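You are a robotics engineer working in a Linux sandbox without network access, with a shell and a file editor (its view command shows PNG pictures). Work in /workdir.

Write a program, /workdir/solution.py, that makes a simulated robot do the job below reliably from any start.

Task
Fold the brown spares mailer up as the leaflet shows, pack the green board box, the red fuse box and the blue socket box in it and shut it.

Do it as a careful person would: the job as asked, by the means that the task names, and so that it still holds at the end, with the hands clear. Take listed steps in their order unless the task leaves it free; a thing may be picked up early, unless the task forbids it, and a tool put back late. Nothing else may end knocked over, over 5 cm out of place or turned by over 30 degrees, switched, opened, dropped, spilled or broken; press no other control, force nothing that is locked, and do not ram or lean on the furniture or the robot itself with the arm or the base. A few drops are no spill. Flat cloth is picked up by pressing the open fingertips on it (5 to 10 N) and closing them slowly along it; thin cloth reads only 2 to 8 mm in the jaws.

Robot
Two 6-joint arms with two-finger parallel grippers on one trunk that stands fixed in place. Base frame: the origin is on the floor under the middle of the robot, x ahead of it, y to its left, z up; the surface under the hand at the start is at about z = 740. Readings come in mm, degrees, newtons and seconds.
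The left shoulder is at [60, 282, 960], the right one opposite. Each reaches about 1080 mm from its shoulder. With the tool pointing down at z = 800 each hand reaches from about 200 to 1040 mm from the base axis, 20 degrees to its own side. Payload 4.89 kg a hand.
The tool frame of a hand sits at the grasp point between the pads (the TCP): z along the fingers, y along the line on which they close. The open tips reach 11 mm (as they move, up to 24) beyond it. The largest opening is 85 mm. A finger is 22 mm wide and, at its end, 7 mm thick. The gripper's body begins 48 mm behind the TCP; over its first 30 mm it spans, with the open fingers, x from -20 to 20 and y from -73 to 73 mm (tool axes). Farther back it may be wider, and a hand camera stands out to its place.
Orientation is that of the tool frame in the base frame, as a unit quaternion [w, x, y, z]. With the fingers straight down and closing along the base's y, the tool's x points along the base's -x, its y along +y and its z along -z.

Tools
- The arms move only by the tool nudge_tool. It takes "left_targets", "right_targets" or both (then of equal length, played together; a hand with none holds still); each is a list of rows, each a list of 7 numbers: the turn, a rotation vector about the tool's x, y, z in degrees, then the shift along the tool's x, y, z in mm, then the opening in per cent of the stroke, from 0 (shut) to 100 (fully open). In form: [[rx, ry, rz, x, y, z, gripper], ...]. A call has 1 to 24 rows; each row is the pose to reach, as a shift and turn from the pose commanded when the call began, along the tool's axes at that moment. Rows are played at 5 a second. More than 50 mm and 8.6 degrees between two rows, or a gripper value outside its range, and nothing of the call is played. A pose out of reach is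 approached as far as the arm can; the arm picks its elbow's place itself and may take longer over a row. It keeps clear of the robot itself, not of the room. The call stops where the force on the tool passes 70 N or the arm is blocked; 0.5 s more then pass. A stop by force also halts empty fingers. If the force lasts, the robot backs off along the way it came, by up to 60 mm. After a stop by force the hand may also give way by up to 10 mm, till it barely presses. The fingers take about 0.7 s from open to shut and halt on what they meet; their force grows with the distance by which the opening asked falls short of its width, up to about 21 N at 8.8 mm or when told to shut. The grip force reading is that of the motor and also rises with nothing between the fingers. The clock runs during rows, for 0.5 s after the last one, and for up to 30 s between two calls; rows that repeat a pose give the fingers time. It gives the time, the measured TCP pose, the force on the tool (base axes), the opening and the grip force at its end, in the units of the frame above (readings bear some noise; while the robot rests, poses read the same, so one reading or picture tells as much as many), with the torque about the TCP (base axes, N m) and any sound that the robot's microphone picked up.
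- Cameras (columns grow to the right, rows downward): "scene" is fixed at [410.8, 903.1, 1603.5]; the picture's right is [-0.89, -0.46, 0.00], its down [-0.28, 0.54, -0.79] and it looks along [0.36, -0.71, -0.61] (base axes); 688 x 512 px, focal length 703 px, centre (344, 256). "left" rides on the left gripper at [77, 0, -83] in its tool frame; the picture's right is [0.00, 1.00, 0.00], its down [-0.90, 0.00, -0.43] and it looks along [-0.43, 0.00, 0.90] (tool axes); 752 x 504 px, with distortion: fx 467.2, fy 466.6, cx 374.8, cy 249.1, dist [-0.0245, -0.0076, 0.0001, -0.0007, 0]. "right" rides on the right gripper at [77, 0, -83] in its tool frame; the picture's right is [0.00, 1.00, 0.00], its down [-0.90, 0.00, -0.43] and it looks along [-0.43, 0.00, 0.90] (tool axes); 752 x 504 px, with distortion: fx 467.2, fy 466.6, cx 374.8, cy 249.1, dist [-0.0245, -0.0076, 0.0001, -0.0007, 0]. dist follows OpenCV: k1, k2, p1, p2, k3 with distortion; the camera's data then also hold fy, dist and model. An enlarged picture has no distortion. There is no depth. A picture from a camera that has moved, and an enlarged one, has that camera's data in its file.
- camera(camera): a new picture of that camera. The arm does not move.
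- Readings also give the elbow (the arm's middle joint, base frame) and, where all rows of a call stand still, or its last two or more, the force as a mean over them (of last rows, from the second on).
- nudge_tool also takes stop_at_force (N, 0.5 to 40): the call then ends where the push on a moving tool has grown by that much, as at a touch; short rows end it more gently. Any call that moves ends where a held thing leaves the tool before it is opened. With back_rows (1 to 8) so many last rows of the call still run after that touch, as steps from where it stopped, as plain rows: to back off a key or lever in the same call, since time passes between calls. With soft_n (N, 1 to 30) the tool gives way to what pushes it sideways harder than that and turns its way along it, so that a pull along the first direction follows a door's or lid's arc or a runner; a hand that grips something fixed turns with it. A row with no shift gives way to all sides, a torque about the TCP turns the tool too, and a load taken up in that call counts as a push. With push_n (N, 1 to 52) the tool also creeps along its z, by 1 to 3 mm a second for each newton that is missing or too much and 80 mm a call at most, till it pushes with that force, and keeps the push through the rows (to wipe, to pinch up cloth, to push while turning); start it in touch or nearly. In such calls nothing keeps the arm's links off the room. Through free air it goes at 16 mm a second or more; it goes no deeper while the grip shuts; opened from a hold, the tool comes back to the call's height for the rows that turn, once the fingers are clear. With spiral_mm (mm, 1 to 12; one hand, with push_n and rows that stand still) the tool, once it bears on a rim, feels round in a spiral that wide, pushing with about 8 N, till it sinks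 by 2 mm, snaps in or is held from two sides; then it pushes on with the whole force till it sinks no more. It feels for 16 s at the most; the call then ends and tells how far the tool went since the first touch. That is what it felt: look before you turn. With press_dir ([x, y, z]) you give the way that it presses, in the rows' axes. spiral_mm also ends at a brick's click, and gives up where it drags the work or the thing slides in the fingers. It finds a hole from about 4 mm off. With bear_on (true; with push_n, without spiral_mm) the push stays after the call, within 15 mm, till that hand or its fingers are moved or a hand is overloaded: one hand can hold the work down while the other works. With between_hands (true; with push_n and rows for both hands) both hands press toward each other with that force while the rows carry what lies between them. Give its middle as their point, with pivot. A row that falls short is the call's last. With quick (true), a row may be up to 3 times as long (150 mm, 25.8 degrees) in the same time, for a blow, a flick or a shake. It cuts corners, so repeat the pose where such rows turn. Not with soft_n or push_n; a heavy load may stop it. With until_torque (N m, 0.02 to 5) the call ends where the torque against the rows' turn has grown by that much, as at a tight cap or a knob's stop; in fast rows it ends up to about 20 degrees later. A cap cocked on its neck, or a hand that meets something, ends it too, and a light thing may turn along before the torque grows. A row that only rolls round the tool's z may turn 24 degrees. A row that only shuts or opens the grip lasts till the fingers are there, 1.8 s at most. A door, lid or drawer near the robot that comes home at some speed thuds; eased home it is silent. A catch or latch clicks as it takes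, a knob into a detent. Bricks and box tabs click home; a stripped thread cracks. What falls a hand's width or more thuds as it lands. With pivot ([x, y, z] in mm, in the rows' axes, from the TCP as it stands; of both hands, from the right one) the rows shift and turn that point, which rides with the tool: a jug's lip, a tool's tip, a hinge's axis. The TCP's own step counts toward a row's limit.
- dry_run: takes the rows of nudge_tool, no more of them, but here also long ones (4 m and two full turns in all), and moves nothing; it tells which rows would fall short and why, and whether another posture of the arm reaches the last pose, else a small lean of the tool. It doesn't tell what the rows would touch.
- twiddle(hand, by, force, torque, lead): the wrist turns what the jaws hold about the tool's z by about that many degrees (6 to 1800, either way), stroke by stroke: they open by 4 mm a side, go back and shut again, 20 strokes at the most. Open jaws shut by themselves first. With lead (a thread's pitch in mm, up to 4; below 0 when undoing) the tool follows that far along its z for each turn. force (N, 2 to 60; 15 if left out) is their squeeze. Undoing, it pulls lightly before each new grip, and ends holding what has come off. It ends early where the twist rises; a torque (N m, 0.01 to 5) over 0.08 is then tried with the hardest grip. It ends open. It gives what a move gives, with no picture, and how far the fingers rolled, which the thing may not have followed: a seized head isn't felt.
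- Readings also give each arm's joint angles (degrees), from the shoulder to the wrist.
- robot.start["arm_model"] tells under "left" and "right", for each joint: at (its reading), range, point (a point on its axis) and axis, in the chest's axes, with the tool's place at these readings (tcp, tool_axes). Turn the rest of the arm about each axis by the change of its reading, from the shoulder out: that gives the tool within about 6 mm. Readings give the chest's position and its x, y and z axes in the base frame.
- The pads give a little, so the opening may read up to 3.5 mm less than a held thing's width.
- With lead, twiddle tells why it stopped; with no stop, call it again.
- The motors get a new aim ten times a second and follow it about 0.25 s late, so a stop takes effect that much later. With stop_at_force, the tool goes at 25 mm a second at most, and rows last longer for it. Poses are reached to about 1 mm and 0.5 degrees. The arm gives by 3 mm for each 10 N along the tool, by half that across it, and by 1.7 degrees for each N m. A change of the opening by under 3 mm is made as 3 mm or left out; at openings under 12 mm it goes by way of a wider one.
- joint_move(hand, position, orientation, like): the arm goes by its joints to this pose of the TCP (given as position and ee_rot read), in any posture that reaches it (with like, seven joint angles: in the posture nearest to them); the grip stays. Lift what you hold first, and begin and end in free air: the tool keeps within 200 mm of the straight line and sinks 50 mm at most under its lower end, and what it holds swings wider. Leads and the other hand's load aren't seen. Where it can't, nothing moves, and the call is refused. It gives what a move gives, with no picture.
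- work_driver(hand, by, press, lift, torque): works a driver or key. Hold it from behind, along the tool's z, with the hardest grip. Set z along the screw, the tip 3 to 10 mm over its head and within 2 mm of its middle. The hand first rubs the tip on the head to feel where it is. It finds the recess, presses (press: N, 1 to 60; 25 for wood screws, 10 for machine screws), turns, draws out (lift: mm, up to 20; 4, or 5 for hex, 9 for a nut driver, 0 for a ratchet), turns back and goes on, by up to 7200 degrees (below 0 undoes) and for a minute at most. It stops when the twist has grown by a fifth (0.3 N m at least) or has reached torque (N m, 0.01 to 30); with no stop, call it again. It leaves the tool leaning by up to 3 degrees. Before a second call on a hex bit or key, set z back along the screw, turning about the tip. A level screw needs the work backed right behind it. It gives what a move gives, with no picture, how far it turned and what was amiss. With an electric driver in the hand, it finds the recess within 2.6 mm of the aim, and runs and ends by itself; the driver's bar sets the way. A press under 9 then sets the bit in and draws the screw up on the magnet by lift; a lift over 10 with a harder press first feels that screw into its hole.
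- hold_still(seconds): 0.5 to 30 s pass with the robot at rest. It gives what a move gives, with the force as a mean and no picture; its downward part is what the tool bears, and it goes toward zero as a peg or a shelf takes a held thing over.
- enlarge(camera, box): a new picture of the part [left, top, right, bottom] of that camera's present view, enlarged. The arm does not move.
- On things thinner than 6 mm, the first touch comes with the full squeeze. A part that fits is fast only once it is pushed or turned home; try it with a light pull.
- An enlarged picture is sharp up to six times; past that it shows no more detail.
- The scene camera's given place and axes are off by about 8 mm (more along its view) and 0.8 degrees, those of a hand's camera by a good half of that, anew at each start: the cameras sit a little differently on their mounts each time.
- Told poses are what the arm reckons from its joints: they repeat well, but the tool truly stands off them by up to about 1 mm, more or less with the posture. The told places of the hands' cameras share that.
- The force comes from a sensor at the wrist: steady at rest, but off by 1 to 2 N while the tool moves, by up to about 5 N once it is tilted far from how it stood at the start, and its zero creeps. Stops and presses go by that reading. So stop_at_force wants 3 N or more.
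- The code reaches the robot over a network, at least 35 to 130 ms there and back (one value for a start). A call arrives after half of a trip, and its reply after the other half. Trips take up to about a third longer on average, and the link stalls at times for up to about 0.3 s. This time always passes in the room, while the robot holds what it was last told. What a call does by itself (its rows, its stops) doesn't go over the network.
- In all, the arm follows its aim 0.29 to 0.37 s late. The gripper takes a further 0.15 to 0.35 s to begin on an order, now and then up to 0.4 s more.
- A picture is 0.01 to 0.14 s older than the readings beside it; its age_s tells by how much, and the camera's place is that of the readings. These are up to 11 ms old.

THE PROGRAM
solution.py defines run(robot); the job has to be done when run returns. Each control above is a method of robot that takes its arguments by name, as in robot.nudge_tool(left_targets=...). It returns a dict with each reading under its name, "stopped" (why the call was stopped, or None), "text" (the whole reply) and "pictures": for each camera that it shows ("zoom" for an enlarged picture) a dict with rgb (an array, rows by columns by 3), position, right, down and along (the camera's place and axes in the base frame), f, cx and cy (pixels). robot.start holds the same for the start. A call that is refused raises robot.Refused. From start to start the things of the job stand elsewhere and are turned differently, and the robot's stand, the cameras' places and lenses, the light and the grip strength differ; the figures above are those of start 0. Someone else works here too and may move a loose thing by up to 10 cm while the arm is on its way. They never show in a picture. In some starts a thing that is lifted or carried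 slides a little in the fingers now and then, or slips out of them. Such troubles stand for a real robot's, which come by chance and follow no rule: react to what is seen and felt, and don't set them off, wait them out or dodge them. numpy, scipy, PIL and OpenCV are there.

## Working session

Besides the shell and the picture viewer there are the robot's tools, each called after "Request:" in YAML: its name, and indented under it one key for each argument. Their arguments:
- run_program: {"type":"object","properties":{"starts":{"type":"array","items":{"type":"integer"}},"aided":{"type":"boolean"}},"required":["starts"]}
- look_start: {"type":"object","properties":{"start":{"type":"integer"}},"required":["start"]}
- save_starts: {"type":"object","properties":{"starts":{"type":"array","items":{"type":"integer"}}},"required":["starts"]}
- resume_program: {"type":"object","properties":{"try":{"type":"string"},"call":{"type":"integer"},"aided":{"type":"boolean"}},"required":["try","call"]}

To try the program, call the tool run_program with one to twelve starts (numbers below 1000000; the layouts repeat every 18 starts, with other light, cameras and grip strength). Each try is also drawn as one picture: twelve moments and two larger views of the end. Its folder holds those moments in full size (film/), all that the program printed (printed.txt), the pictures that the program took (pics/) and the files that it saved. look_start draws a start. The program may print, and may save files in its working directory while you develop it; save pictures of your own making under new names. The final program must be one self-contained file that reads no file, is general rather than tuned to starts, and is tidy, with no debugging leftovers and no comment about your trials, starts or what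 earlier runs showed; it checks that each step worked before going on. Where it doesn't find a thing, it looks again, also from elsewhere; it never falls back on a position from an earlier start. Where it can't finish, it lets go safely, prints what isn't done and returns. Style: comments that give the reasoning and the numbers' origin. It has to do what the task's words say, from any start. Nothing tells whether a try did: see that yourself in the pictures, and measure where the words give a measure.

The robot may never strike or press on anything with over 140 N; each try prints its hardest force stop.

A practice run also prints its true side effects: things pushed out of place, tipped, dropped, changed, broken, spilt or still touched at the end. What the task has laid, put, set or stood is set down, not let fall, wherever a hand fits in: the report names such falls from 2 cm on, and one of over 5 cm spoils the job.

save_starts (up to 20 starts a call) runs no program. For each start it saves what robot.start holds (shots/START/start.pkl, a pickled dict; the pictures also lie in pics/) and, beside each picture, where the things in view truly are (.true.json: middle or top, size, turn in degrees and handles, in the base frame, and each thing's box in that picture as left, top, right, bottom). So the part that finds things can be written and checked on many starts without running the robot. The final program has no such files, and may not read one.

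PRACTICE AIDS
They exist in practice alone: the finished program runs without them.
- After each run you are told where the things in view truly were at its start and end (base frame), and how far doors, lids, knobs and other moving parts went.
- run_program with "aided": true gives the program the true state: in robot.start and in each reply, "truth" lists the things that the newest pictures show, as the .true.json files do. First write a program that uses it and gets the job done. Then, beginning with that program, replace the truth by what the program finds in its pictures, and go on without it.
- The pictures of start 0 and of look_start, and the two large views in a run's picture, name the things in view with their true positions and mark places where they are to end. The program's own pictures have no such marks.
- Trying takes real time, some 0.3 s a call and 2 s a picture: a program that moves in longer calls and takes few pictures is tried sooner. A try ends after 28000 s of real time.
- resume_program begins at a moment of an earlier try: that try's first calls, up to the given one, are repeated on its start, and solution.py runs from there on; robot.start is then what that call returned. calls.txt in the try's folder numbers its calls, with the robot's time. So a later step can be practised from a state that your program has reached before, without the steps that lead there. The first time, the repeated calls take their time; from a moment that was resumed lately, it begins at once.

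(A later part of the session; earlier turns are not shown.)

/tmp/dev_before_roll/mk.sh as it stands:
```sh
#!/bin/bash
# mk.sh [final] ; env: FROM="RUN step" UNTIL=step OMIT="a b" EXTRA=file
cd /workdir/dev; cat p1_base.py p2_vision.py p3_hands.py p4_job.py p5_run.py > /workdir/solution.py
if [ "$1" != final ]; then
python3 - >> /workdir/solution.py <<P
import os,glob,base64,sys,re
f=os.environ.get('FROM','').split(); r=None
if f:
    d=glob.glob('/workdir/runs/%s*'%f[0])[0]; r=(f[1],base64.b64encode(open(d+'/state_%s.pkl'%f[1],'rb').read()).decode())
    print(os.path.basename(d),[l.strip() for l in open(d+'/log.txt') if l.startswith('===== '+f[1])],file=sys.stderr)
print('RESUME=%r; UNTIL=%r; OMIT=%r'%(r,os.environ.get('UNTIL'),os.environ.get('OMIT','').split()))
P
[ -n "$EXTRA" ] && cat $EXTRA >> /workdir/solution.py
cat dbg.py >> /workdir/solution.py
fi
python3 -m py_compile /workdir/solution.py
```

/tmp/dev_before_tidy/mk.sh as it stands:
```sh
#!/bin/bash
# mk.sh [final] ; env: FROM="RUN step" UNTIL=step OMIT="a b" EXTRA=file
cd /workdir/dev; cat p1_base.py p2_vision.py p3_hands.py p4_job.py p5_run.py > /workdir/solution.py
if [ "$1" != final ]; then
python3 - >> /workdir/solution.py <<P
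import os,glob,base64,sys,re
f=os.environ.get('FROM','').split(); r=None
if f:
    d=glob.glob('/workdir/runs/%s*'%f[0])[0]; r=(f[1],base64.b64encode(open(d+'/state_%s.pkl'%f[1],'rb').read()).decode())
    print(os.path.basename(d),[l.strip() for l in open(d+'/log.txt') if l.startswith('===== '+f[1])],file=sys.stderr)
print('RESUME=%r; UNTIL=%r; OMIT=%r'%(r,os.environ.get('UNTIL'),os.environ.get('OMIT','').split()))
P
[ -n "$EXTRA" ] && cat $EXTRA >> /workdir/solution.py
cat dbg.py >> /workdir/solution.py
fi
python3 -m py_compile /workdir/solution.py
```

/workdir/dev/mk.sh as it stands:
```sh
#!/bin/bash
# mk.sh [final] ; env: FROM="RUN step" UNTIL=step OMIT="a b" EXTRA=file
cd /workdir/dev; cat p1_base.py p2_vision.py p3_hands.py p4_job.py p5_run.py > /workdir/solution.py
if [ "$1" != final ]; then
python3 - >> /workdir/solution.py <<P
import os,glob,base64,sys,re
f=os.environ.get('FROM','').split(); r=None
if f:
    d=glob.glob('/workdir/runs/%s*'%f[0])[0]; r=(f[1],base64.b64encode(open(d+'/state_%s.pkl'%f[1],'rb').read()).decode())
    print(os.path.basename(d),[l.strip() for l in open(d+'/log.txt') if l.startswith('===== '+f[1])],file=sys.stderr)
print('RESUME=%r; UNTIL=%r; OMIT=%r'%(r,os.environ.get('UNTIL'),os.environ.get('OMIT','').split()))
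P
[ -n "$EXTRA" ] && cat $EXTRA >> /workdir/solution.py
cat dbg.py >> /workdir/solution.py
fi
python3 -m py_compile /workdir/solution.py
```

```bash
cd /workdir; sed -n '8,$p' runs/080_start310/log.txt | grep -v DRY | cut -c1-190
```

```text
111 hold_ears:960 |r 90 10 13 F-2 -5 9 w3.2 g19.0 | M -1 5 1 y0.2 t0|fw=87
113 lift_side:995 |l -274 -47 85 F1 3 1 w0.0 g18.8|r 90 6 13 F-2 -3 8 w3.2 g18.7 | M -1 1 1 y0.2 t0|
114 lift_side:996 |l -210 -47 -38 F0 3 0 w0.0 g19.8|r 90 6 13 F-3 -4 7 w3.2 g18.9 | M -1 1 2 y0.2 t0|
115 lift_side:997 |l -101 -8 101 F-1 2 0 w0.0 g19.5|r 90 7 13 F-2 -1 6 w3.2 g19.2 | M -0 3 2 y-0.8 t0|lbe=89 liw=6 low=84 lwt=7 rbe=90
116 lift_side:1000 |l -85 -7 60 F0 2 3 w47.6 g0.8|r 90 7 13 F-2 -1 6 w2.8 g19.1 | M -0 3 1 y-0.8 t0|liw=12 low=87 lwt=74
117 _bad:1519 |l -73 -7 79 F-1 1 0 w33.2 g0.0|r 90 7 13 F-2 -1 6 w2.8 g18.9 | M -0 3 1 y0.2 t0|lfe=90 liw=5 low=90 lwt=63
118 _bad:1519 |l -74 -8 66 F-1 1 4 w33.6 g0.3|r 90 7 12 F-2 -1 6 w2.8 g19.2 | M -0 3 1 y0.2 t0|liw=8 low=86 lwt=81
119 _bad:1519 |l -76 -6 59 F-5 0 10 w36.0 g3.7|r 91 7 12 F-1 -1 5 w3.2 g19.8 | M -0 3 1 y-0.8 t0|liw=3 low=90 lwt=93
120 _bad:1519 |l -79 -6 47 F-1 2 8 w38.0 g1.5|r 91 7 12 F-1 0 5 w3.2 g18.8 | M -0 3 1 y-0.8 t0|liw=23 lwt=99
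121 gather_side:1007 |l -89 -8 157 F0 1 -1 w61.6 g0.1|r 91 7 12 F-1 -1 5 w3.2 g19.1 | M -0 3 1 y-0.8 t0|bw=89 liw=8
122 gather_side:1008 |l -170 -8 76 F0 2 1 w70.4 g0.0|r 90 6 12 F-2 -2 6 w3.2 g19.4 | M -0 3 2 y-0.8 t0|low=50 lwt=55
123 gather_side:1010 |l -85 -7 60 F0 2 1 w48.0 g0.1|r 90 6 12 F-2 -2 5 w3.2 g19.2 | M -0 3 1 y0.2 t0|liw=12 low=77 lwt=84
124 roll_down:1018 |l -80 -7 59 F-1 2 1 w33.2 g1.0|r 90 6 12 F-1 -2 5 w3.2 g19.1 | M -0 3 1 y0.2 t0|low=88 lwt=79
125 roll_down:1018 |l -80 -7 53 F0 1 2 w32.8 g0.2|r 90 6 12 F-1 -2 5 w3.2 g19.6 | M -0 3 1 y0.2 t0|lwt=92
126 roll_down:1018 |l -78 -7 44 F0 0 4 w33.2 g0.7|r 90 6 12 F-1 -2 5 w3.2 g19.1 | M -0 3 1 y0.2 t0|liw=23 lwt=99
127 roll_down:1018 |l -78 -7 31 F1 2 3 w33.2 g0.8|r 90 6 12 F-1 -2 5 w3.2 g19.6 | M -0 3 1 y0.2 t0|liw=42
128 roll_down:1018 |l -78 -7 17 F1 1 1 w33.2 g0.7|r 90 6 12 F-1 -2 5 w3.2 g19.2 | M -0 3 1 y0.2 t0|liw=52
129 roll_down:1024 |l -78 -7 17 F1 1 1 w33.2 g0.9|r 90 7 12 F-1 -2 5 w3.2 g19.1 | M -0 3 1 y0.2 t0|
130 roll_down:1026 |l -83 -7 16 F2 1 -1 w25.6 g0.9|r 90 7 12 F-2 -2 5 w2.8 g19.2 | M -0 3 2 y-0.8 t0|liw=62
131 roll_down:1026 |l -87 -7 19 F3 -1 -1 w22.0 g11.7|r 89 6 12 F-3 -1 4 w3.2 g19.4 | M -3 3 3 y-0.8 t1|liw=78 lwt=87
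132 click_in:1033 |l -90 -7 21 F-3 1 -3 w9.6 g18.5|r 90 7 12 F1 -1 5 w3.2 g19.0 | M -0 3 3 y0.2 t1|fw=88 liw=109 lwt=71
133 click_in:1034 |l -90 -6 13 F-3 0 8 w9.6 g18.3 | M -0 3 1 y0.2 t0|liw=100 lwt=80 heard: click, click
134 release:1052 |l -90 -6 13 F-2 1 6 w9.6 g18.7|r 91 -52 92 F-1 -1 -1 w34.8 g0.1 | M 1 3 2 y0.2 t0|rbe=80
135 lock_sides:1064 |l -90 -7 18 F-1 1 0 w9.6 g23.7 | M -0 3 2 y0.2 t0|
137 lift_side:995 |r 274 -47 86 F1 2 2 w0.0 g19.6 | M -0 3 2 y0.2 t0|
138 lift_side:996 |r 210 -47 -37 F2 2 2 w0.0 g19.6 | M -0 3 2 y0.2 t0|
139 lift_side:997 |r 101 -8 101 F3 1 2 w0.0 g19.4 | M -0 4 2 y0.2 t1|rbe=89 riw=6 row=83 rwt=7
140 lift_side:1000 |r 85 -8 60 F1 1 3 w47.2 g0.4 | M -0 4 2 y0.2 t0|riw=12 row=88 rwt=74
141 _bad:1519 |r 73 -8 80 F1 0 1 w33.2 g0.0 | M -0 4 2 y0.2 t0|riw=6 row=90 rwt=62
142 _bad:1519 |r 73 -8 66 F1 0 4 w33.6 g0.4 | M -0 4 2 y0.2 t0|riw=8 row=87 rwt=80
143 _bad:1519 |l -91 -7 18 F-3 2 -1 w9.6 g23.4|r 77 -7 60 F8 -2 13 w35.6 g4.6 | M -1 4 2 y0.2 t0|riw=3 row=90 rwt=91
144 gather_side:1007 |r 85 -8 168 F0 0 0 w62.4 g0.2 | M -0 4 2 y0.2 t0|riw=1
145 gather_side:1008 |r 170 -9 76 F3 2 2 w70.4 g0.2 | M -0 4 2 y0.2 t0|row=50 rwt=48
146 gather_side:1010 |r 85 -8 59 F1 1 1 w48.4 g0.1 | M -0 4 2 y0.2 t0|riw=7 row=79 rwt=88
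147 roll_down:1018 |r 80 -8 59 F3 0 1 w31.6 g0.5 | M -0 4 2 y0.2 t0|row=89 rwt=83
148 roll_down:1018 |r 80 -8 54 F3 1 2 w34.4 g0.7 | M -0 4 2 y0.2 t0|rwt=95
149 roll_down:1018 |r 79 -8 44 F0 0 3 w34.4 g0.1 | M -0 4 2 y0.2 t0|riw=22 rwt=100
150 roll_down:1018 |r 78 -8 32 F0 0 2 w34.4 g0.4 | M -0 4 2 y0.2 t0|riw=40
151 roll_down:1018 |r 79 -8 17 F0 -1 1 w34.4 g0.9 | M -0 4 2 y0.2 t0|riw=51
152 roll_down:1024 |l -90 -7 18 F0 1 0 w9.2 g23.9|r 79 -8 17 F0 -1 1 w34.4 g0.7 | M 1 4 2 y0.2 t0|
153 roll_down:1026 |r 83 -8 17 F2 -1 2 w24.4 g19.6 | M -0 4 2 y0.2 t0|riw=66 rwt=95
154 roll_down:1026 |r 87 -9 18 F0 0 -1 w21.6 g11.3 | M 2 3 2 y0.2 t0|riw=78 rwt=87 STOP stopped in row 2 (right hand): the held thing left the tool; the comma
155 roll_down:1026 |l -89 -7 18 F2 3 -1 w9.6 g23.8|r 86 -8 18 F-2 -2 0 w21.2 g10.1 | M 1 4 2 y0.2 t0|
156 click_in:1033 |r 90 -8 21 F3 -1 -1 w9.2 g20.3 | M -0 3 3 y0.2 t1|riw=109 rwt=71
157 click_in:1034 |l -91 -8 18 F-4 2 0 w9.6 g23.9|r 90 -7 14 F4 0 8 w9.6 g20.9 | M -1 4 2 y1.2 t0|riw=100 rwt=80 heard: click, click
158 release:1052 |l -90 -9 119 F-1 1 0 w35.6 g0.0|r 89 -7 14 F3 0 8 w9.2 g19.5 | M -1 4 2 y0.2 t0|liw=98
159 lock_sides:1069 |r 88 -8 14 F1 -1 5 w9.2 g19.9 | M -2 3 2 y0.2 t0|
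160 release:1052 |r 89 -8 112 F0 0 -1 w35.6 g0.0 | M -2 4 1 y0.2 t0|
161 look:727 |l -178 -34 303 F-1 1 0 w85.2 g0.0|r 171 -33 303 F2 1 1 w85.2 g0.1 | M -2 4 1 y0.2 t0|
SEE fit 0.93 at 705 -1 -90.1 err [-0.2 -0.2] 0.1  |  t0.2
END 163
```

```bash
cd /workdir; dev/mk.sh final; awk 'length>120' solution.py; python3 -m pyflakes solution.py 2>&1 | head; cp solution.py dev/final_v3.py; wc -l solution.py; tail -5 solution.py
```

```text
python3.13: No module named pyflakes
1510 solution.py
            with suppress(robot.Refused):
                job.hands.let_go()
            print(f"Stopped: {trouble}.  Not done:", ", ".join(name for name, _ in steps[i:]))
            return
    print("The mailer is folded, packed and shut.")
```

Request:
run_program:
  starts: [500,501,502,503,504,505,506,507,508,509,510,511]
  aided: false

```text
start 500: the program ran to its end; ended at 681 s after 289 calls; force stops 0; side effects: none; picture: runs/081_start500/film.png
truly, at the start (base frame, mm): brown spares mailer middle [753.0, 130.0, 741.0], turned -95.0 degrees; green board box middle [937.0, 347.0, 748.0], turned -73.0 degrees; brown spares mailer inside top [757.0, 129.0, 743.0], turned -95.0 degrees; red fuse box middle [829.0, -148.0, 748.0], turned -126.0 degrees; blue socket box middle [805.0, -242.0, 748.0], turned -31.0 degrees; brown spares mailer left inner wall middle [770.0, 320.0, 741.0], turned to 0.0 degrees (shut 90.0, open 0.0); brown spares mailer left wall top middle [767.0, 287.0, 741.0], turned to 0.0 degrees (shut 90.0, open 0.0); brown spares mailer left front ear middle [680.0, 250.0, 741.0], turned to -0.0 degrees (shut 90.0, open 0.0); brown spares mailer left outer wall middle [764.0, 253.0, 741.0], turned to -0.0 degrees (shut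 90.0, open 0.0); brown spares mailer right inner wall middle [735.0, -61.0, 741.0], turned to 0.0 degrees (shut 90.0, open 0.0); brown spares mailer left back ear middle [846.0, 235.0, 741.0], turned to 0.0 degrees (shut 90.0, open 0.0); brown spares mailer right wall top middle [738.0, -28.0, 741.0], turned to 0.0 degrees (shut 90.0, open 0.0); brown spares mailer front wall middle [669.0, 137.0, 741.0], turned to 0.0 degrees (shut 90.0, open 0.0); brown spares mailer right outer wall middle [741.0, 6.0, 741.0], turned to -0.0 degrees (shut 90.0, open 0.0); brown spares mailer right front ear middle [660.0, 24.0, 741.0], turned to -0.0 degrees (shut 90.0, open 0.0); brown spares mailer left lid wing middle [929.0, 218.0, 741.0], turned to 0.0 degrees (shut 90.0, open 0.0)
truly, at the end (base frame, mm): brown spares mailer left wall top middle [655.0, 87.0, 803.0], turned to 81.5 degrees (shut 90.0, open 0.0); brown spares mailer right wall top middle [658.0, -94.0, 803.0], turned to 79.8 degrees (shut 90.0, open 0.0); brown spares mailer left lid wing middle [656.0, 75.0, 778.0], turned to 98.6 degrees (shut 90.0, open 0.0); brown spares mailer left outer wall middle [655.0, 90.0, 772.0], turned to 89.6 degrees (shut 90.0, open 0.0); brown spares mailer left inner wall middle [655.0, 83.0, 774.0], turned to 97.8 degrees (shut 90.0, open 0.0); brown spares mailer right lid wing middle [659.0, -83.0, 778.0], turned to 96.4 degrees (shut 90.0, open 0.0); brown spares mailer right outer wall middle [658.0, -97.0, 772.0], turned to 89.6 degrees (shut 90.0, open 0.0); brown spares mailer right inner wall middle [658.0, -90.0, 774.0], turned to 99.4 degrees (shut 90.0, open 0.0); brown spares mailer lid middle [657.0, -4.0, 800.0], turned to 91.3 degrees (shut 90.0, open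 0.0); brown spares mailer front wall middle [602.0, -4.0, 772.0], turned to 89.2 degrees (shut 90.0, open 0.0); brown spares mailer tuck flap middle [605.0, -4.0, 771.0], turned to 88.2 degrees (shut 90.0, open 0.0); brown spares mailer back wall middle [710.0, -3.0, 772.0], turned to 91.1 degrees (shut 90.0, open 0.0)
truly, parts that move: brown spares mailer left inner wall turns from 90 (shut) to 0 (open) degrees: 0 at the start, 0 to 108.9 on the way, 97.8 at the end; brown spares mailer left wall top turns from 90 (shut) to 0 (open) degrees: 0 at the start, 0 to 99.6 on the way, 81.5 at the end; brown spares mailer left front ear turns from 90 (shut) to 0 (open) degrees: -0 at the start, -0 to 151 on the way, 89.5 at the end; brown spares mailer left outer wall turns from 90 (shut) to 0 (open) degrees: -0 at the start, -0 to 90.4 on the way, 89.6 at the end; brown spares mailer right inner wall turns from 90 (shut) to 0 (open) degrees: 0 at the start, 0 to 108.6 on the way, 99.4 at the end; brown spares mailer left back ear turns from 90 (shut) to 0 (open) degrees: 0 at the start, -1.2 to 144.3 on the way, 89.5 at the end; brown spares mailer right wall top turns from 90 (shut) to 0 (open) degrees: 0 at the start, -0.3 to 99.5 on the way, 79.8 at the end; brown spares mailer front wall turns from 90 (shut) to 0 (open) degrees: 0 at the start, -0.2 to 134.1 on the way, 89.2 at the end
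The mailer is folded, packed and shut.

start 501: the program ran to its end; ended at 688 s after 310 calls; force stops 0; side effects: none; picture: runs/081_start501/film.png
truly, at the start (base frame, mm): brown spares mailer middle [713.0, 37.0, 741.0], turned -60.0 degrees; green board box middle [823.0, 413.0, 748.0], turned -93.0 degrees; brown spares mailer inside top [716.0, 39.0, 743.0], turned -60.0 degrees; red fuse box middle [941.0, -184.0, 748.0], turned -113.0 degrees; blue socket box middle [774.0, -364.0, 748.0], turned 15.0 degrees; brown spares mailer right front ear middle [697.0, -103.0, 741.0], turned to -0.0 degrees (shut 90.0, open 0.0); brown spares mailer left inner wall middle [618.0, 203.0, 741.0], turned to 0.0 degrees (shut 90.0, open 0.0); brown spares mailer right inner wall middle [808.0, -129.0, 741.0], turned to 0.0 degrees (shut 90.0, open 0.0); brown spares mailer left wall top middle [635.0, 174.0, 741.0], turned to 0.0 degrees (shut 90.0, open 0.0); brown spares mailer right wall top middle [791.0, -100.0, 741.0], turned to 0.0 degrees (shut 90.0, open 0.0); brown spares mailer left outer wall middle [651.0, 145.0, 741.0], turned to -0.0 degrees (shut 90.0, open 0.0); brown spares mailer right outer wall middle [775.0, -70.0, 741.0], turned to -0.0 degrees (shut 90.0, open 0.0); brown spares mailer left back ear middle [729.0, 177.0, 741.0], turned to 0.0 degrees (shut 90.0, open 0.0); brown spares mailer front wall middle [640.0, -4.0, 741.0], turned to 0.0 degrees (shut 90.0, open 0.0); brown spares mailer left front ear middle [584.0, 95.0, 741.0], turned to -0.0 degrees (shut 90.0, open 0.0); brown spares mailer left lid wing middle [807.0, 211.0, 741.0], turned to 0.0 degrees (shut 90.0, open 0.0)
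truly, at the end (base frame, mm): brown spares mailer left wall top middle [659.0, 86.0, 803.0], turned to 81.8 degrees (shut 90.0, open 0.0); brown spares mailer right wall top middle [659.0, -94.0, 803.0], turned to 81.2 degrees (shut 90.0, open 0.0); brown spares mailer left lid wing middle [660.0, 75.0, 778.0], turned to 96.4 degrees (shut 90.0, open 0.0); brown spares mailer left outer wall middle [659.0, 89.0, 772.0], turned to 89.6 degrees (shut 90.0, open 0.0); brown spares mailer right lid wing middle [659.0, -83.0, 778.0], turned to 98.1 degrees (shut 90.0, open 0.0); brown spares mailer left inner wall middle [659.0, 82.0, 773.0], turned to 97.4 degrees (shut 90.0, open 0.0); brown spares mailer right outer wall middle [659.0, -98.0, 772.0], turned to 89.6 degrees (shut 90.0, open 0.0); brown spares mailer right inner wall middle [659.0, -91.0, 774.0], turned to 98.1 degrees (shut 90.0, open 0.0); brown spares mailer lid middle [659.0, -4.0, 800.0], turned to 91.3 degrees (shut 90.0, open 0.0); brown spares mailer front wall middle [604.0, -4.0, 772.0], turned to 89.2 degrees (shut 90.0, open 0.0); brown spares mailer tuck flap middle [607.0, -4.0, 771.0], turned to 88.3 degrees (shut 90.0, open 0.0); brown spares mailer back wall middle [712.0, -4.0, 772.0], turned to 91.2 degrees (shut 90.0, open 0.0)
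truly, parts that move: brown spares mailer right front ear turns from 90 (shut) to 0 (open) degrees: -0 at the start, -0.2 to 149.8 on the way, 89.5 at the end; brown spares mailer left inner wall turns from 90 (shut) to 0 (open) degrees: 0 at the start, -0.1 to 108.6 on the way, 97.4 at the end; brown spares mailer right inner wall turns from 90 (shut) to 0 (open) degrees: 0 at the start, 0 to 109.2 on the way, 98.1 at the end; brown spares mailer left wall top turns from 90 (shut) to 0 (open) degrees: 0 at the start, -0.1 to 99.5 on the way, 81.8 at the end; brown spares mailer right wall top turns from 90 (shut) to 0 (open) degrees: 0 at the start, -0.3 to 99.6 on the way, 81.2 at the end; brown spares mailer left outer wall turns from 90 (shut) to 0 (open) degrees: -0 at the start, -0 to 90.4 on the way, 89.6 at the end; brown spares mailer right outer wall turns from 90 (shut) to 0 (open) degrees: -0 at the start, -0 to 90.4 on the way, 89.6 at the end; brown spares mailer left back ear turns from 90 (shut) to 0 (open) degrees: 0 at the start, -5.5 to 145 on the way, 89.5 at the end
The mailer is folded, packed and shut.

start 502: the program ran to its end; ended at 646 s after 287 calls; force stops 0; side effects: none; picture: runs/081_start502/film.png
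truly, at the start (base frame, mm): brown spares mailer middle [757.0, 145.0, 741.0], turned -115.0 degrees; green board box middle [739.0, 387.0, 748.0], turned 112.0 degrees; brown spares mailer inside top [761.0, 143.0, 743.0], turned -115.0 degrees; red fuse box middle [979.0, -223.0, 748.0], turned 94.0 degrees; blue socket box middle [859.0, -360.0, 748.0], turned 12.0 degrees; brown spares mailer left front ear middle [730.0, 283.0, 741.0], turned to -0.0 degrees (shut 90.0, open 0.0); brown spares mailer front wall middle [681.0, 180.0, 741.0], turned to 0.0 degrees (shut 90.0, open 0.0); brown spares mailer left outer wall middle [810.0, 257.0, 741.0], turned to -0.0 degrees (shut 90.0, open 0.0); brown spares mailer left wall top middle [824.0, 288.0, 741.0], turned to 0.0 degrees (shut 90.0, open 0.0); brown spares mailer left inner wall middle [839.0, 318.0, 741.0], turned to 0.0 degrees (shut 90.0, open 0.0); brown spares mailer right front ear middle [634.0, 77.0, 741.0], turned to -0.0 degrees (shut 90.0, open 0.0); brown spares mailer left back ear middle [881.0, 212.0, 741.0], turned to 0.0 degrees (shut 90.0, open 0.0); brown spares mailer right inner wall middle [676.0, -28.0, 741.0], turned to 0.0 degrees (shut 90.0, open 0.0); brown spares mailer back wall middle [834.0, 109.0, 741.0], turned to -0.0 degrees (shut 90.0, open 0.0); brown spares mailer right outer wall middle [705.0, 32.0, 741.0], turned to -0.0 degrees (shut 90.0, open 0.0); brown spares mailer right wall top middle [690.0, 2.0, 741.0], turned to 0.0 degrees (shut 90.0, open 0.0)
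truly, at the end (base frame, mm): brown spares mailer left wall top middle [661.0, 91.0, 803.0], turned to 81.2 degrees (shut 90.0, open 0.0); brown spares mailer right wall top middle [663.0, -89.0, 803.0], turned to 80.9 degrees (shut 90.0, open 0.0); brown spares mailer left lid wing middle [662.0, 80.0, 778.0], turned to 96.4 degrees (shut 90.0, open 0.0); brown spares mailer right lid wing middle [663.0, -78.0, 778.0], turned to 97.9 degrees (shut 90.0, open 0.0); brown spares mailer left outer wall middle [661.0, 94.0, 772.0], turned to 89.6 degrees (shut 90.0, open 0.0); brown spares mailer right outer wall middle [663.0, -93.0, 772.0], turned to 89.6 degrees (shut 90.0, open 0.0); brown spares mailer left inner wall middle [661.0, 87.0, 774.0], turned to 98.1 degrees (shut 90.0, open 0.0); brown spares mailer right inner wall middle [663.0, -85.0, 774.0], turned to 98.4 degrees (shut 90.0, open 0.0); brown spares mailer lid middle [662.0, 1.0, 800.0], turned to 91.3 degrees (shut 90.0, open 0.0); brown spares mailer front wall middle [607.0, 0.0, 772.0], turned to 89.2 degrees (shut 90.0, open 0.0); brown spares mailer tuck flap middle [610.0, 0.0, 771.0], turned to 88.3 degrees (shut 90.0, open 0.0); brown spares mailer back wall middle [715.0, 1.0, 772.0], turned to 91.2 degrees (shut 90.0, open 0.0)
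truly, parts that move: brown spares mailer left front ear turns from 90 (shut) to 0 (open) degrees: -0 at the start, -2.5 to 151.2 on the way, 89.5 at the end; brown spares mailer front wall turns from 90 (shut) to 0 (open) degrees: 0 at the start, -0.1 to 135.8 on the way, 89.2 at the end; brown spares mailer left outer wall turns from 90 (shut) to 0 (open) degrees: -0 at the start, -0 to 90.3 on the way, 89.6 at the end; brown spares mailer left wall top turns from 90 (shut) to 0 (open) degrees: 0 at the start, 0 to 99.1 on the way, 81.2 at the end; brown spares mailer left inner wall turns from 90 (shut) to 0 (open) degrees: 0 at the start, 0 to 109.2 on the way, 98.1 at the end; brown spares mailer right front ear turns from 90 (shut) to 0 (open) degrees: -0 at the start, -2.5 to 152.3 on the way, 89.5 at the end; brown spares mailer left back ear turns from 90 (shut) to 0 (open) degrees: 0 at the start, -1.1 to 142.3 on the way, 89.5 at the end; brown spares mailer right inner wall turns from 90 (shut) to 0 (open) degrees: 0 at the start, 0 to 108.9 on the way, 98.4 at the end
The mailer is folded, packed and shut.

start 503: the program ran to its end; ended at 717 s after 324 calls; force stops 0; side effects: none; picture: runs/081_start503/film.png
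truly, at the start (base frame, mm): brown spares mailer middle [723.0, 54.0, 741.0], turned -92.0 degrees; green board box middle [813.0, 402.0, 748.0], turned 35.0 degrees; brown spares mailer inside top [727.0, 54.0, 743.0], turned -92.0 degrees; red fuse box middle [987.0, -73.0, 748.0], turned -172.0 degrees; blue socket box middle [1038.0, -139.0, 748.0], turned -175.0 degrees; brown spares mailer left front ear middle [643.0, 171.0, 741.0], turned to -0.0 degrees (shut 90.0, open 0.0); brown spares mailer right inner wall middle [717.0, -137.0, 741.0], turned to 0.0 degrees (shut 90.0, open 0.0); brown spares mailer left inner wall middle [729.0, 245.0, 741.0], turned to 0.0 degrees (shut 90.0, open 0.0); brown spares mailer left wall top middle [728.0, 212.0, 741.0], turned to 0.0 degrees (shut 90.0, open 0.0); brown spares mailer right wall top middle [718.0, -104.0, 741.0], turned to 0.0 degrees (shut 90.0, open 0.0); brown spares mailer left outer wall middle [727.0, 178.0, 741.0], turned to -0.0 degrees (shut 90.0, open 0.0); brown spares mailer right outer wall middle [719.0, -70.0, 741.0], turned to -0.0 degrees (shut 90.0, open 0.0); brown spares mailer right front ear middle [636.0, -57.0, 741.0], turned to -0.0 degrees (shut 90.0, open 0.0); brown spares mailer front wall middle [639.0, 57.0, 741.0], turned to -0.0 degrees (shut 90.0, open 0.0); brown spares mailer right back ear middle [802.0, -62.0, 741.0], turned to 0.0 degrees (shut 90.0, open 0.0); brown spares mailer left back ear middle [809.0, 165.0, 741.0], turned to 0.0 degrees (shut 90.0, open 0.0)
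truly, at the end (base frame, mm): brown spares mailer right wall top middle [710.0, -88.0, 803.0], turned to 81.0 degrees (shut 90.0, open 0.0); brown spares mailer left wall top middle [707.0, 93.0, 803.0], turned to 81.8 degrees (shut 90.0, open 0.0); brown spares mailer right lid wing middle [711.0, -77.0, 778.0], turned to 96.2 degrees (shut 90.0, open 0.0); brown spares mailer left lid wing middle [708.0, 82.0, 778.0], turned to 96.2 degrees (shut 90.0, open 0.0); brown spares mailer right outer wall middle [710.0, -91.0, 772.0], turned to 89.6 degrees (shut 90.0, open 0.0); brown spares mailer left outer wall middle [707.0, 96.0, 772.0], turned to 89.6 degrees (shut 90.0, open 0.0); brown spares mailer right inner wall middle [710.0, -84.0, 774.0], turned to 98.3 degrees (shut 90.0, open 0.0); brown spares mailer left inner wall middle [707.0, 89.0, 773.0], turned to 97.5 degrees (shut 90.0, open 0.0); brown spares mailer lid middle [709.0, 2.0, 800.0], turned to 91.4 degrees (shut 90.0, open 0.0); brown spares mailer front wall middle [654.0, 2.0, 772.0], turned to 89.3 degrees (shut 90.0, open 0.0); brown spares mailer tuck flap middle [657.0, 2.0, 771.0], turned to 88.2 degrees (shut 90.0, open 0.0); brown spares mailer back wall middle [762.0, 3.0, 772.0], turned to 91.1 degrees (shut 90.0, open 0.0)
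truly, parts that move: brown spares mailer left front ear turns from 90 (shut) to 0 (open) degrees: -0 at the start, -2.3 to 154.5 on the way, 89.5 at the end; brown spares mailer right inner wall turns from 90 (shut) to 0 (open) degrees: 0 at the start, 0 to 109.5 on the way, 98.3 at the end; brown spares mailer left inner wall turns from 90 (shut) to 0 (open) degrees: 0 at the start, 0 to 107.8 on the way, 97.5 at the end; brown spares mailer left wall top turns from 90 (shut) to 0 (open) degrees: 0 at the start, 0 to 99.6 on the way, 81.8 at the end; brown spares mailer right wall top turns from 90 (shut) to 0 (open) degrees: 0 at the start, -0.2 to 99.6 on the way, 81 at the end; brown spares mailer left outer wall turns from 90 (shut) to 0 (open) degrees: -0 at the start, -0 to 90.4 on the way, 89.6 at the end; brown spares mailer right outer wall turns from 90 (shut) to 0 (open) degrees: -0 at the start, -0 to 90.4 on the way, 89.6 at the end; brown spares mailer right front ear turns from 90 (shut) to 0 (open) degrees: -0 at the start, -2.3 to 150.8 on the way, 89.5 at the end
The mailer is folded, packed and shut.

start 504: the program ran to its end; ended at 634 s after 272 calls; force stops 0; side effects: none; picture: runs/081_start504/film.png
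truly, at the start (base frame, mm): brown spares mailer middle [733.0, 28.0, 741.0], turned -97.0 degrees; green board box middle [936.0, 244.0, 748.0], turned 158.0 degrees; brown spares mailer inside top [737.0, 27.0, 743.0], turned -97.0 degrees; red fuse box middle [762.0, -258.0, 748.0], turned -60.0 degrees; blue socket box middle [898.0, -198.0, 748.0], turned -15.0 degrees; brown spares mailer left front ear middle [665.0, 151.0, 741.0], turned to -0.0 degrees (shut 90.0, open 0.0); brown spares mailer front wall middle [650.0, 38.0, 741.0], turned to 0.0 degrees (shut 90.0, open 0.0); brown spares mailer right inner wall middle [709.0, -162.0, 741.0], turned to 0.0 degrees (shut 90.0, open 0.0); brown spares mailer left outer wall middle [749.0, 151.0, 741.0], turned to -0.0 degrees (shut 90.0, open 0.0); brown spares mailer left wall top middle [753.0, 184.0, 741.0], turned to 0.0 degrees (shut 90.0, open 0.0); brown spares mailer left inner wall middle [758.0, 217.0, 741.0], turned to 0.0 degrees (shut 90.0, open 0.0); brown spares mailer right wall top middle [713.0, -129.0, 741.0], turned to 0.0 degrees (shut 90.0, open 0.0); brown spares mailer right front ear middle [637.0, -75.0, 741.0], turned to -0.0 degrees (shut 90.0, open 0.0); brown spares mailer right outer wall middle [718.0, -96.0, 741.0], turned to -0.0 degrees (shut 90.0, open 0.0); brown spares mailer left back ear middle [830.0, 130.0, 741.0], turned to 0.0 degrees (shut 90.0, open 0.0); brown spares mailer right back ear middle [801.0, -96.0, 741.0], turned to 0.0 degrees (shut 90.0, open 0.0)
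truly, at the end (base frame, mm): brown spares mailer left wall top middle [659.0, 92.0, 803.0], turned to 81.5 degrees (shut 90.0, open 0.0); brown spares mailer right wall top middle [659.0, -88.0, 803.0], turned to 81.8 degrees (shut 90.0, open 0.0); brown spares mailer left lid wing middle [660.0, 82.0, 778.0], turned to 96.2 degrees (shut 90.0, open 0.0); brown spares mailer left outer wall middle [659.0, 96.0, 772.0], turned to 89.6 degrees (shut 90.0, open 0.0); brown spares mailer right lid wing middle [660.0, -77.0, 778.0], turned to 96.2 degrees (shut 90.0, open 0.0); brown spares mailer left inner wall middle [659.0, 89.0, 774.0], turned to 97.8 degrees (shut 90.0, open 0.0); brown spares mailer right outer wall middle [659.0, -91.0, 772.0], turned to 89.6 degrees (shut 90.0, open 0.0); brown spares mailer right inner wall middle [659.0, -84.0, 773.0], turned to 97.4 degrees (shut 90.0, open 0.0); brown spares mailer lid middle [659.0, 2.0, 800.0], turned to 91.3 degrees (shut 90.0, open 0.0); brown spares mailer front wall middle [605.0, 2.0, 772.0], turned to 89.2 degrees (shut 90.0, open 0.0); brown spares mailer tuck flap middle [608.0, 2.0, 771.0], turned to 88.3 degrees (shut 90.0, open 0.0); brown spares mailer back wall middle [712.0, 2.0, 772.0], turned to 91.2 degrees (shut 90.0, open 0.0)
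truly, parts that move: brown spares mailer left front ear turns from 90 (shut) to 0 (open) degrees: -0 at the start, -0 to 152.2 on the way, 89.5 at the end; brown spares mailer front wall turns from 90 (shut) to 0 (open) degrees: 0 at the start, -0.2 to 134 on the way, 89.2 at the end; brown spares mailer right inner wall turns from 90 (shut) to 0 (open) degrees: 0 at the start, 0 to 109.3 on the way, 97.4 at the end; brown spares mailer left outer wall turns from 90 (shut) to 0 (open) degrees: -0 at the start, -0 to 90.4 on the way, 89.6 at the end; brown spares mailer left wall top turns from 90 (shut) to 0 (open) degrees: 0 at the start, 0 to 98.4 on the way, 81.5 at the end; brown spares mailer left inner wall turns from 90 (shut) to 0 (open) degrees: 0 at the start, 0 to 109 on the way, 97.8 at the end; brown spares mailer right wall top turns from 90 (shut) to 0 (open) degrees: 0 at the start, -0.7 to 99.6 on the way, 81.8 at the end; brown spares mailer right front ear turns from 90 (shut) to 0 (open) degrees: -0 at the start, -0 to 150.5 on the way, 89.5 at the end
The mailer is folded, packed and shut.

start 505: the program ran to its end; ended at 681 s after 289 calls; force stops 0; side effects: none; picture: runs/081_start505/film.png
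truly, at the start (base frame, mm): brown spares mailer middle [819.0, 4.0, 741.0], turned 64.0 degrees; green board box middle [960.0, 376.0, 748.0], turned -15.0 degrees; brown spares mailer inside top [816.0, 5.0, 743.0], turned 64.0 degrees; red fuse box middle [876.0, -273.0, 748.0], turned 96.0 degrees; blue socket box middle [1006.0, -285.0, 748.0], turned -73.0 degrees; brown spares mailer tuck flap middle [598.0, 113.0, 741.0], turned to -0.0 degrees (shut 90.0, open 0.0); brown spares mailer right lid wing middle [715.0, 171.0, 741.0], turned to 0.0 degrees (shut 90.0, open 0.0); brown spares mailer lid middle [669.0, 78.0, 741.0], turned to -0.0 degrees (shut 90.0, open 0.0); brown spares mailer left inner wall middle [735.0, -168.0, 741.0], turned to 0.0 degrees (shut 90.0, open 0.0); brown spares mailer left lid wing middle [623.0, -16.0, 741.0], turned to 0.0 degrees (shut 90.0, open 0.0); brown spares mailer left wall top middle [749.0, -138.0, 741.0], turned to 0.0 degrees (shut 90.0, open 0.0); brown spares mailer back wall middle [743.0, 41.0, 741.0], turned to -0.0 degrees (shut 90.0, open 0.0); brown spares mailer right back ear middle [795.0, 142.0, 741.0], turned to 0.0 degrees (shut 90.0, open 0.0); brown spares mailer left outer wall middle [764.0, -108.0, 741.0], turned to -0.0 degrees (shut 90.0, open 0.0); brown spares mailer left back ear middle [694.0, -62.0, 741.0], turned to 0.0 degrees (shut 90.0, open 0.0); brown spares mailer left front ear middle [843.0, -135.0, 741.0], turned to -0.0 degrees (shut 90.0, open 0.0)
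truly, at the end (base frame, mm): brown spares mailer right wall top middle [659.0, -94.0, 803.0], turned to 80.6 degrees (shut 90.0, open 0.0); brown spares mailer left wall top middle [658.0, 86.0, 803.0], turned to 81.7 degrees (shut 90.0, open 0.0); brown spares mailer right lid wing middle [660.0, -83.0, 778.0], turned to 97.2 degrees (shut 90.0, open 0.0); brown spares mailer left lid wing middle [659.0, 75.0, 778.0], turned to 97.4 degrees (shut 90.0, open 0.0); brown spares mailer right outer wall middle [660.0, -97.0, 772.0], turned to 89.6 degrees (shut 90.0, open 0.0); brown spares mailer left outer wall middle [658.0, 90.0, 772.0], turned to 89.6 degrees (shut 90.0, open 0.0); brown spares mailer right inner wall middle [659.0, -90.0, 774.0], turned to 98.7 degrees (shut 90.0, open 0.0); brown spares mailer left inner wall middle [658.0, 83.0, 774.0], turned to 97.6 degrees (shut 90.0, open 0.0); brown spares mailer lid middle [659.0, -4.0, 800.0], turned to 91.3 degrees (shut 90.0, open 0.0); brown spares mailer front wall middle [604.0, -4.0, 772.0], turned to 89.2 degrees (shut 90.0, open 0.0); brown spares mailer tuck flap middle [607.0, -4.0, 771.0], turned to 88.3 degrees (shut 90.0, open 0.0); brown spares mailer back wall middle [712.0, -3.0, 772.0], turned to 91.2 degrees (shut 90.0, open 0.0)
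truly, parts that move: brown spares mailer tuck flap turns from 90 (shut) to 0 (open) degrees: -0 at the start, -0 to 116 on the way, 88.3 at the end; brown spares mailer right lid wing turns from 90 (shut) to 0 (open) degrees: 0 at the start, 0 to 163.4 on the way, 97.2 at the end; brown spares mailer lid turns from 90 (shut) to 0 (open) degrees: -0 at the start, -0.9 to 91.3 on the way, 91.3 at the end; brown spares mailer left inner wall turns from 90 (shut) to 0 (open) degrees: 0 at the start, 0 to 109.7 on the way, 97.6 at the end; brown spares mailer left lid wing turns from 90 (shut) to 0 (open) degrees: 0 at the start, 0 to 163.7 on the way, 97.4 at the end; brown spares mailer left wall top turns from 90 (shut) to 0 (open) degrees: 0 at the start, 0 to 98.6 on the way, 81.7 at the end; brown spares mailer back wall turns from 90 (shut) to 0 (open) degrees: -0 at the start, -0.4 to 91.3 on the way, 91.2 at the end; brown spares mailer right back ear turns from 90 (shut) to 0 (open) degrees: 0 at the start, -5.3 to 137.9 on the way, 89.5 at the end
The mailer is folded, packed and shut.

start 506: the program ran to its end; ended at 745 s after 307 calls; force stops 0; side effects: none; picture: runs/081_start506/film.png
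truly, at the start (base frame, mm): brown spares mailer middle [860.0, 87.0, 741.0], turned 97.0 degrees; green board box middle [985.0, 328.0, 748.0], turned -1.0 degrees; brown spares mailer inside top [856.0, 87.0, 743.0], turned 97.0 degrees; red fuse box middle [761.0, -225.0, 748.0], turned 147.0 degrees; blue socket box middle [850.0, -287.0, 748.0], turned -143.0 degrees; brown spares mailer right lid wing middle [682.0, 172.0, 741.0], turned to 0.0 degrees (shut 90.0, open 0.0); brown spares mailer right back ear middle [765.0, 191.0, 741.0], turned to 0.0 degrees (shut 90.0, open 0.0); brown spares mailer left lid wing middle [706.0, -36.0, 741.0], turned to 0.0 degrees (shut 90.0, open 0.0); brown spares mailer right inner wall middle [839.0, 277.0, 741.0], turned to 0.0 degrees (shut 90.0, open 0.0); brown spares mailer tuck flap middle [615.0, 59.0, 741.0], turned to -0.0 degrees (shut 90.0, open 0.0); brown spares mailer right wall top middle [842.0, 244.0, 741.0], turned to 0.0 degrees (shut 90.0, open 0.0); brown spares mailer left inner wall middle [882.0, -103.0, 741.0], turned to 0.0 degrees (shut 90.0, open 0.0); brown spares mailer left back ear middle [791.0, -35.0, 741.0], turned to 0.0 degrees (shut 90.0, open 0.0); brown spares mailer lid middle [694.0, 68.0, 741.0], turned to -0.0 degrees (shut 90.0, open 0.0); brown spares mailer right outer wall middle [846.0, 210.0, 741.0], turned to -0.0 degrees (shut 90.0, open 0.0); brown spares mailer left wall top middle [879.0, -70.0, 741.0], turned to 0.0 degrees (shut 90.0, open 0.0)
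truly, at the end (base frame, mm): brown spares mailer left wall top middle [649.0, 147.0, 803.0], turned to 82.0 degrees (shut 90.0, open 0.0); brown spares mailer right wall top middle [651.0, -33.0, 803.0], turned to 81.0 degrees (shut 90.0, open 0.0); brown spares mailer left lid wing middle [650.0, 136.0, 778.0], turned to 96.3 degrees (shut 90.0, open 0.0); brown spares mailer left outer wall middle [649.0, 150.0, 772.0], turned to 89.6 degrees (shut 90.0, open 0.0); brown spares mailer right lid wing middle [652.0, -22.0, 778.0], turned to 97.7 degrees (shut 90.0, open 0.0); brown spares mailer left inner wall middle [649.0, 143.0, 773.0], turned to 97.2 degrees (shut 90.0, open 0.0); brown spares mailer right outer wall middle [651.0, -37.0, 772.0], turned to 89.6 degrees (shut 90.0, open 0.0); brown spares mailer right inner wall middle [651.0, -30.0, 774.0], turned to 98.2 degrees (shut 90.0, open 0.0); brown spares mailer lid middle [650.0, 57.0, 800.0], turned to 91.3 degrees (shut 90.0, open 0.0); brown spares mailer back wall middle [703.0, 57.0, 772.0], turned to 91.2 degrees (shut 90.0, open 0.0); brown spares mailer front wall middle [596.0, 56.0, 772.0], turned to 89.2 degrees (shut 90.0, open 0.0); brown spares mailer tuck flap middle [599.0, 56.0, 771.0], turned to 88.3 degrees (shut 90.0, open 0.0)
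truly, parts that move: brown spares mailer right lid wing turns from 90 (shut) to 0 (open) degrees: 0 at the start, 0 to 164.6 on the way, 97.7 at the end; brown spares mailer right back ear turns from 90 (shut) to 0 (open) degrees: 0 at the start, -1.2 to 142.5 on the way, 89.5 at the end; brown spares mailer left lid wing turns from 90 (shut) to 0 (open) degrees: 0 at the start, 0 to 162.1 on the way, 96.3 at the end; brown spares mailer right inner wall turns from 90 (shut) to 0 (open) degrees: 0 at the start, 0 to 109.1 on the way, 98.2 at the end; brown spares mailer tuck flap turns from 90 (shut) to 0 (open) degrees: -0 at the start, -0 to 116 on the way, 88.3 at the end; brown spares mailer right wall top turns from 90 (shut) to 0 (open) degrees: 0 at the start, 0 to 99.4 on the way, 81 at the end; brown spares mailer left inner wall turns from 90 (shut) to 0 (open) degrees: 0 at the start, 0 to 109.1 on the way, 97.2 at the end; brown spares mailer left back ear turns from 90 (shut) to 0 (open) degrees: 0 at the start, -4.9 to 144.8 on the way, 89.5 at the end
The mailer is folded, packed and shut.

start 507: the program ran to its end; ended at 667 s after 279 calls; force stops 0; side effects: none; picture: runs/081_start507/film.png
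truly, at the start (base frame, mm): brown spares mailer middle [719.0, 18.0, 741.0], turned -112.0 degrees; green board box middle [835.0, 382.0, 748.0], turned -151.0 degrees; brown spares mailer inside top [722.0, 17.0, 743.0], turned -112.0 degrees; red fuse box middle [815.0, -274.0, 748.0], turned -133.0 degrees; blue socket box middle [921.0, -326.0, 748.0], turned -154.0 degrees; brown spares mailer left front ear middle [684.0, 155.0, 741.0], turned to -0.0 degrees (shut 90.0, open 0.0); brown spares mailer left inner wall middle [790.0, 196.0, 741.0], turned to 0.0 degrees (shut 90.0, open 0.0); brown spares mailer left wall top middle [777.0, 165.0, 741.0], turned to 0.0 degrees (shut 90.0, open 0.0); brown spares mailer left outer wall middle [765.0, 134.0, 741.0], turned to -0.0 degrees (shut 90.0, open 0.0); brown spares mailer right inner wall middle [648.0, -159.0, 741.0], turned to 0.0 degrees (shut 90.0, open 0.0); brown spares mailer front wall middle [640.0, 50.0, 741.0], turned to 0.0 degrees (shut 90.0, open 0.0); brown spares mailer right wall top middle [660.0, -128.0, 741.0], turned to 0.0 degrees (shut 90.0, open 0.0); brown spares mailer left back ear middle [838.0, 93.0, 741.0], turned to 0.0 degrees (shut 90.0, open 0.0); brown spares mailer right back ear middle [754.0, -118.0, 741.0], turned to 0.0 degrees (shut 90.0, open 0.0); brown spares mailer right outer wall middle [673.0, -97.0, 741.0], turned to -0.0 degrees (shut 90.0, open 0.0); brown spares mailer right lid wing middle [836.0, -141.0, 741.0], turned to 0.0 degrees (shut 90.0, open 0.0)
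truly, at the end (base frame, mm): brown spares mailer right wall top middle [659.0, -92.0, 803.0], turned to 80.8 degrees (shut 90.0, open 0.0); brown spares mailer left wall top middle [659.0, 88.0, 803.0], turned to 82.3 degrees (shut 90.0, open 0.0); brown spares mailer right lid wing middle [660.0, -81.0, 778.0], turned to 96.1 degrees (shut 90.0, open 0.0); brown spares mailer left lid wing middle [660.0, 78.0, 778.0], turned to 96.1 degrees (shut 90.0, open 0.0); brown spares mailer right outer wall middle [659.0, -95.0, 772.0], turned to 89.6 degrees (shut 90.0, open 0.0); brown spares mailer left outer wall middle [659.0, 92.0, 772.0], turned to 89.6 degrees (shut 90.0, open 0.0); brown spares mailer right inner wall middle [659.0, -88.0, 774.0], turned to 98.4 degrees (shut 90.0, open 0.0); brown spares mailer left inner wall middle [659.0, 85.0, 773.0], turned to 97.0 degrees (shut 90.0, open 0.0); brown spares mailer lid middle [660.0, -2.0, 800.0], turned to 91.3 degrees (shut 90.0, open 0.0); brown spares mailer front wall middle [605.0, -2.0, 772.0], turned to 89.2 degrees (shut 90.0, open 0.0); brown spares mailer tuck flap middle [608.0, -2.0, 771.0], turned to 88.3 degrees (shut 90.0, open 0.0); brown spares mailer back wall middle [713.0, -2.0, 772.0], turned to 91.2 degrees (shut 90.0, open 0.0)
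truly, parts that move: brown spares mailer left front ear turns from 90 (shut) to 0 (open) degrees: -0 at the start, -0.4 to 150.5 on the way, 89.5 at the end; brown spares mailer left inner wall turns from 90 (shut) to 0 (open) degrees: 0 at the start, 0 to 108.6 on the way, 97 at the end; brown spares mailer left wall top turns from 90 (shut) to 0 (open) degrees: 0 at the start, 0 to 99.2 on the way, 82.3 at the end; brown spares mailer left outer wall turns from 90 (shut) to 0 (open) degrees: -0 at the start, -0 to 90.4 on the way, 89.6 at the end; brown spares mailer right inner wall turns from 90 (shut) to 0 (open) degrees: 0 at the start, 0 to 107.9 on the way, 98.4 at the end; brown spares mailer front wall turns from 90 (shut) to 0 (open) degrees: 0 at the start, -0.2 to 134.4 on the way, 89.2 at the end; brown spares mailer right wall top turns from 90 (shut) to 0 (open) degrees: 0 at the start, -0.4 to 99.7 on the way, 80.8 at the end; brown spares mailer left back ear turns from 90 (shut) to 0 (open) degrees: 0 at the start, -1.2 to 145.1 on the way, 89.5 at the end
The mailer is folded, packed and shut.

start 508: the program ran to its end; ended at 662 s after 283 calls; force stops 0; side effects: none; picture: runs/081_start508/film.png
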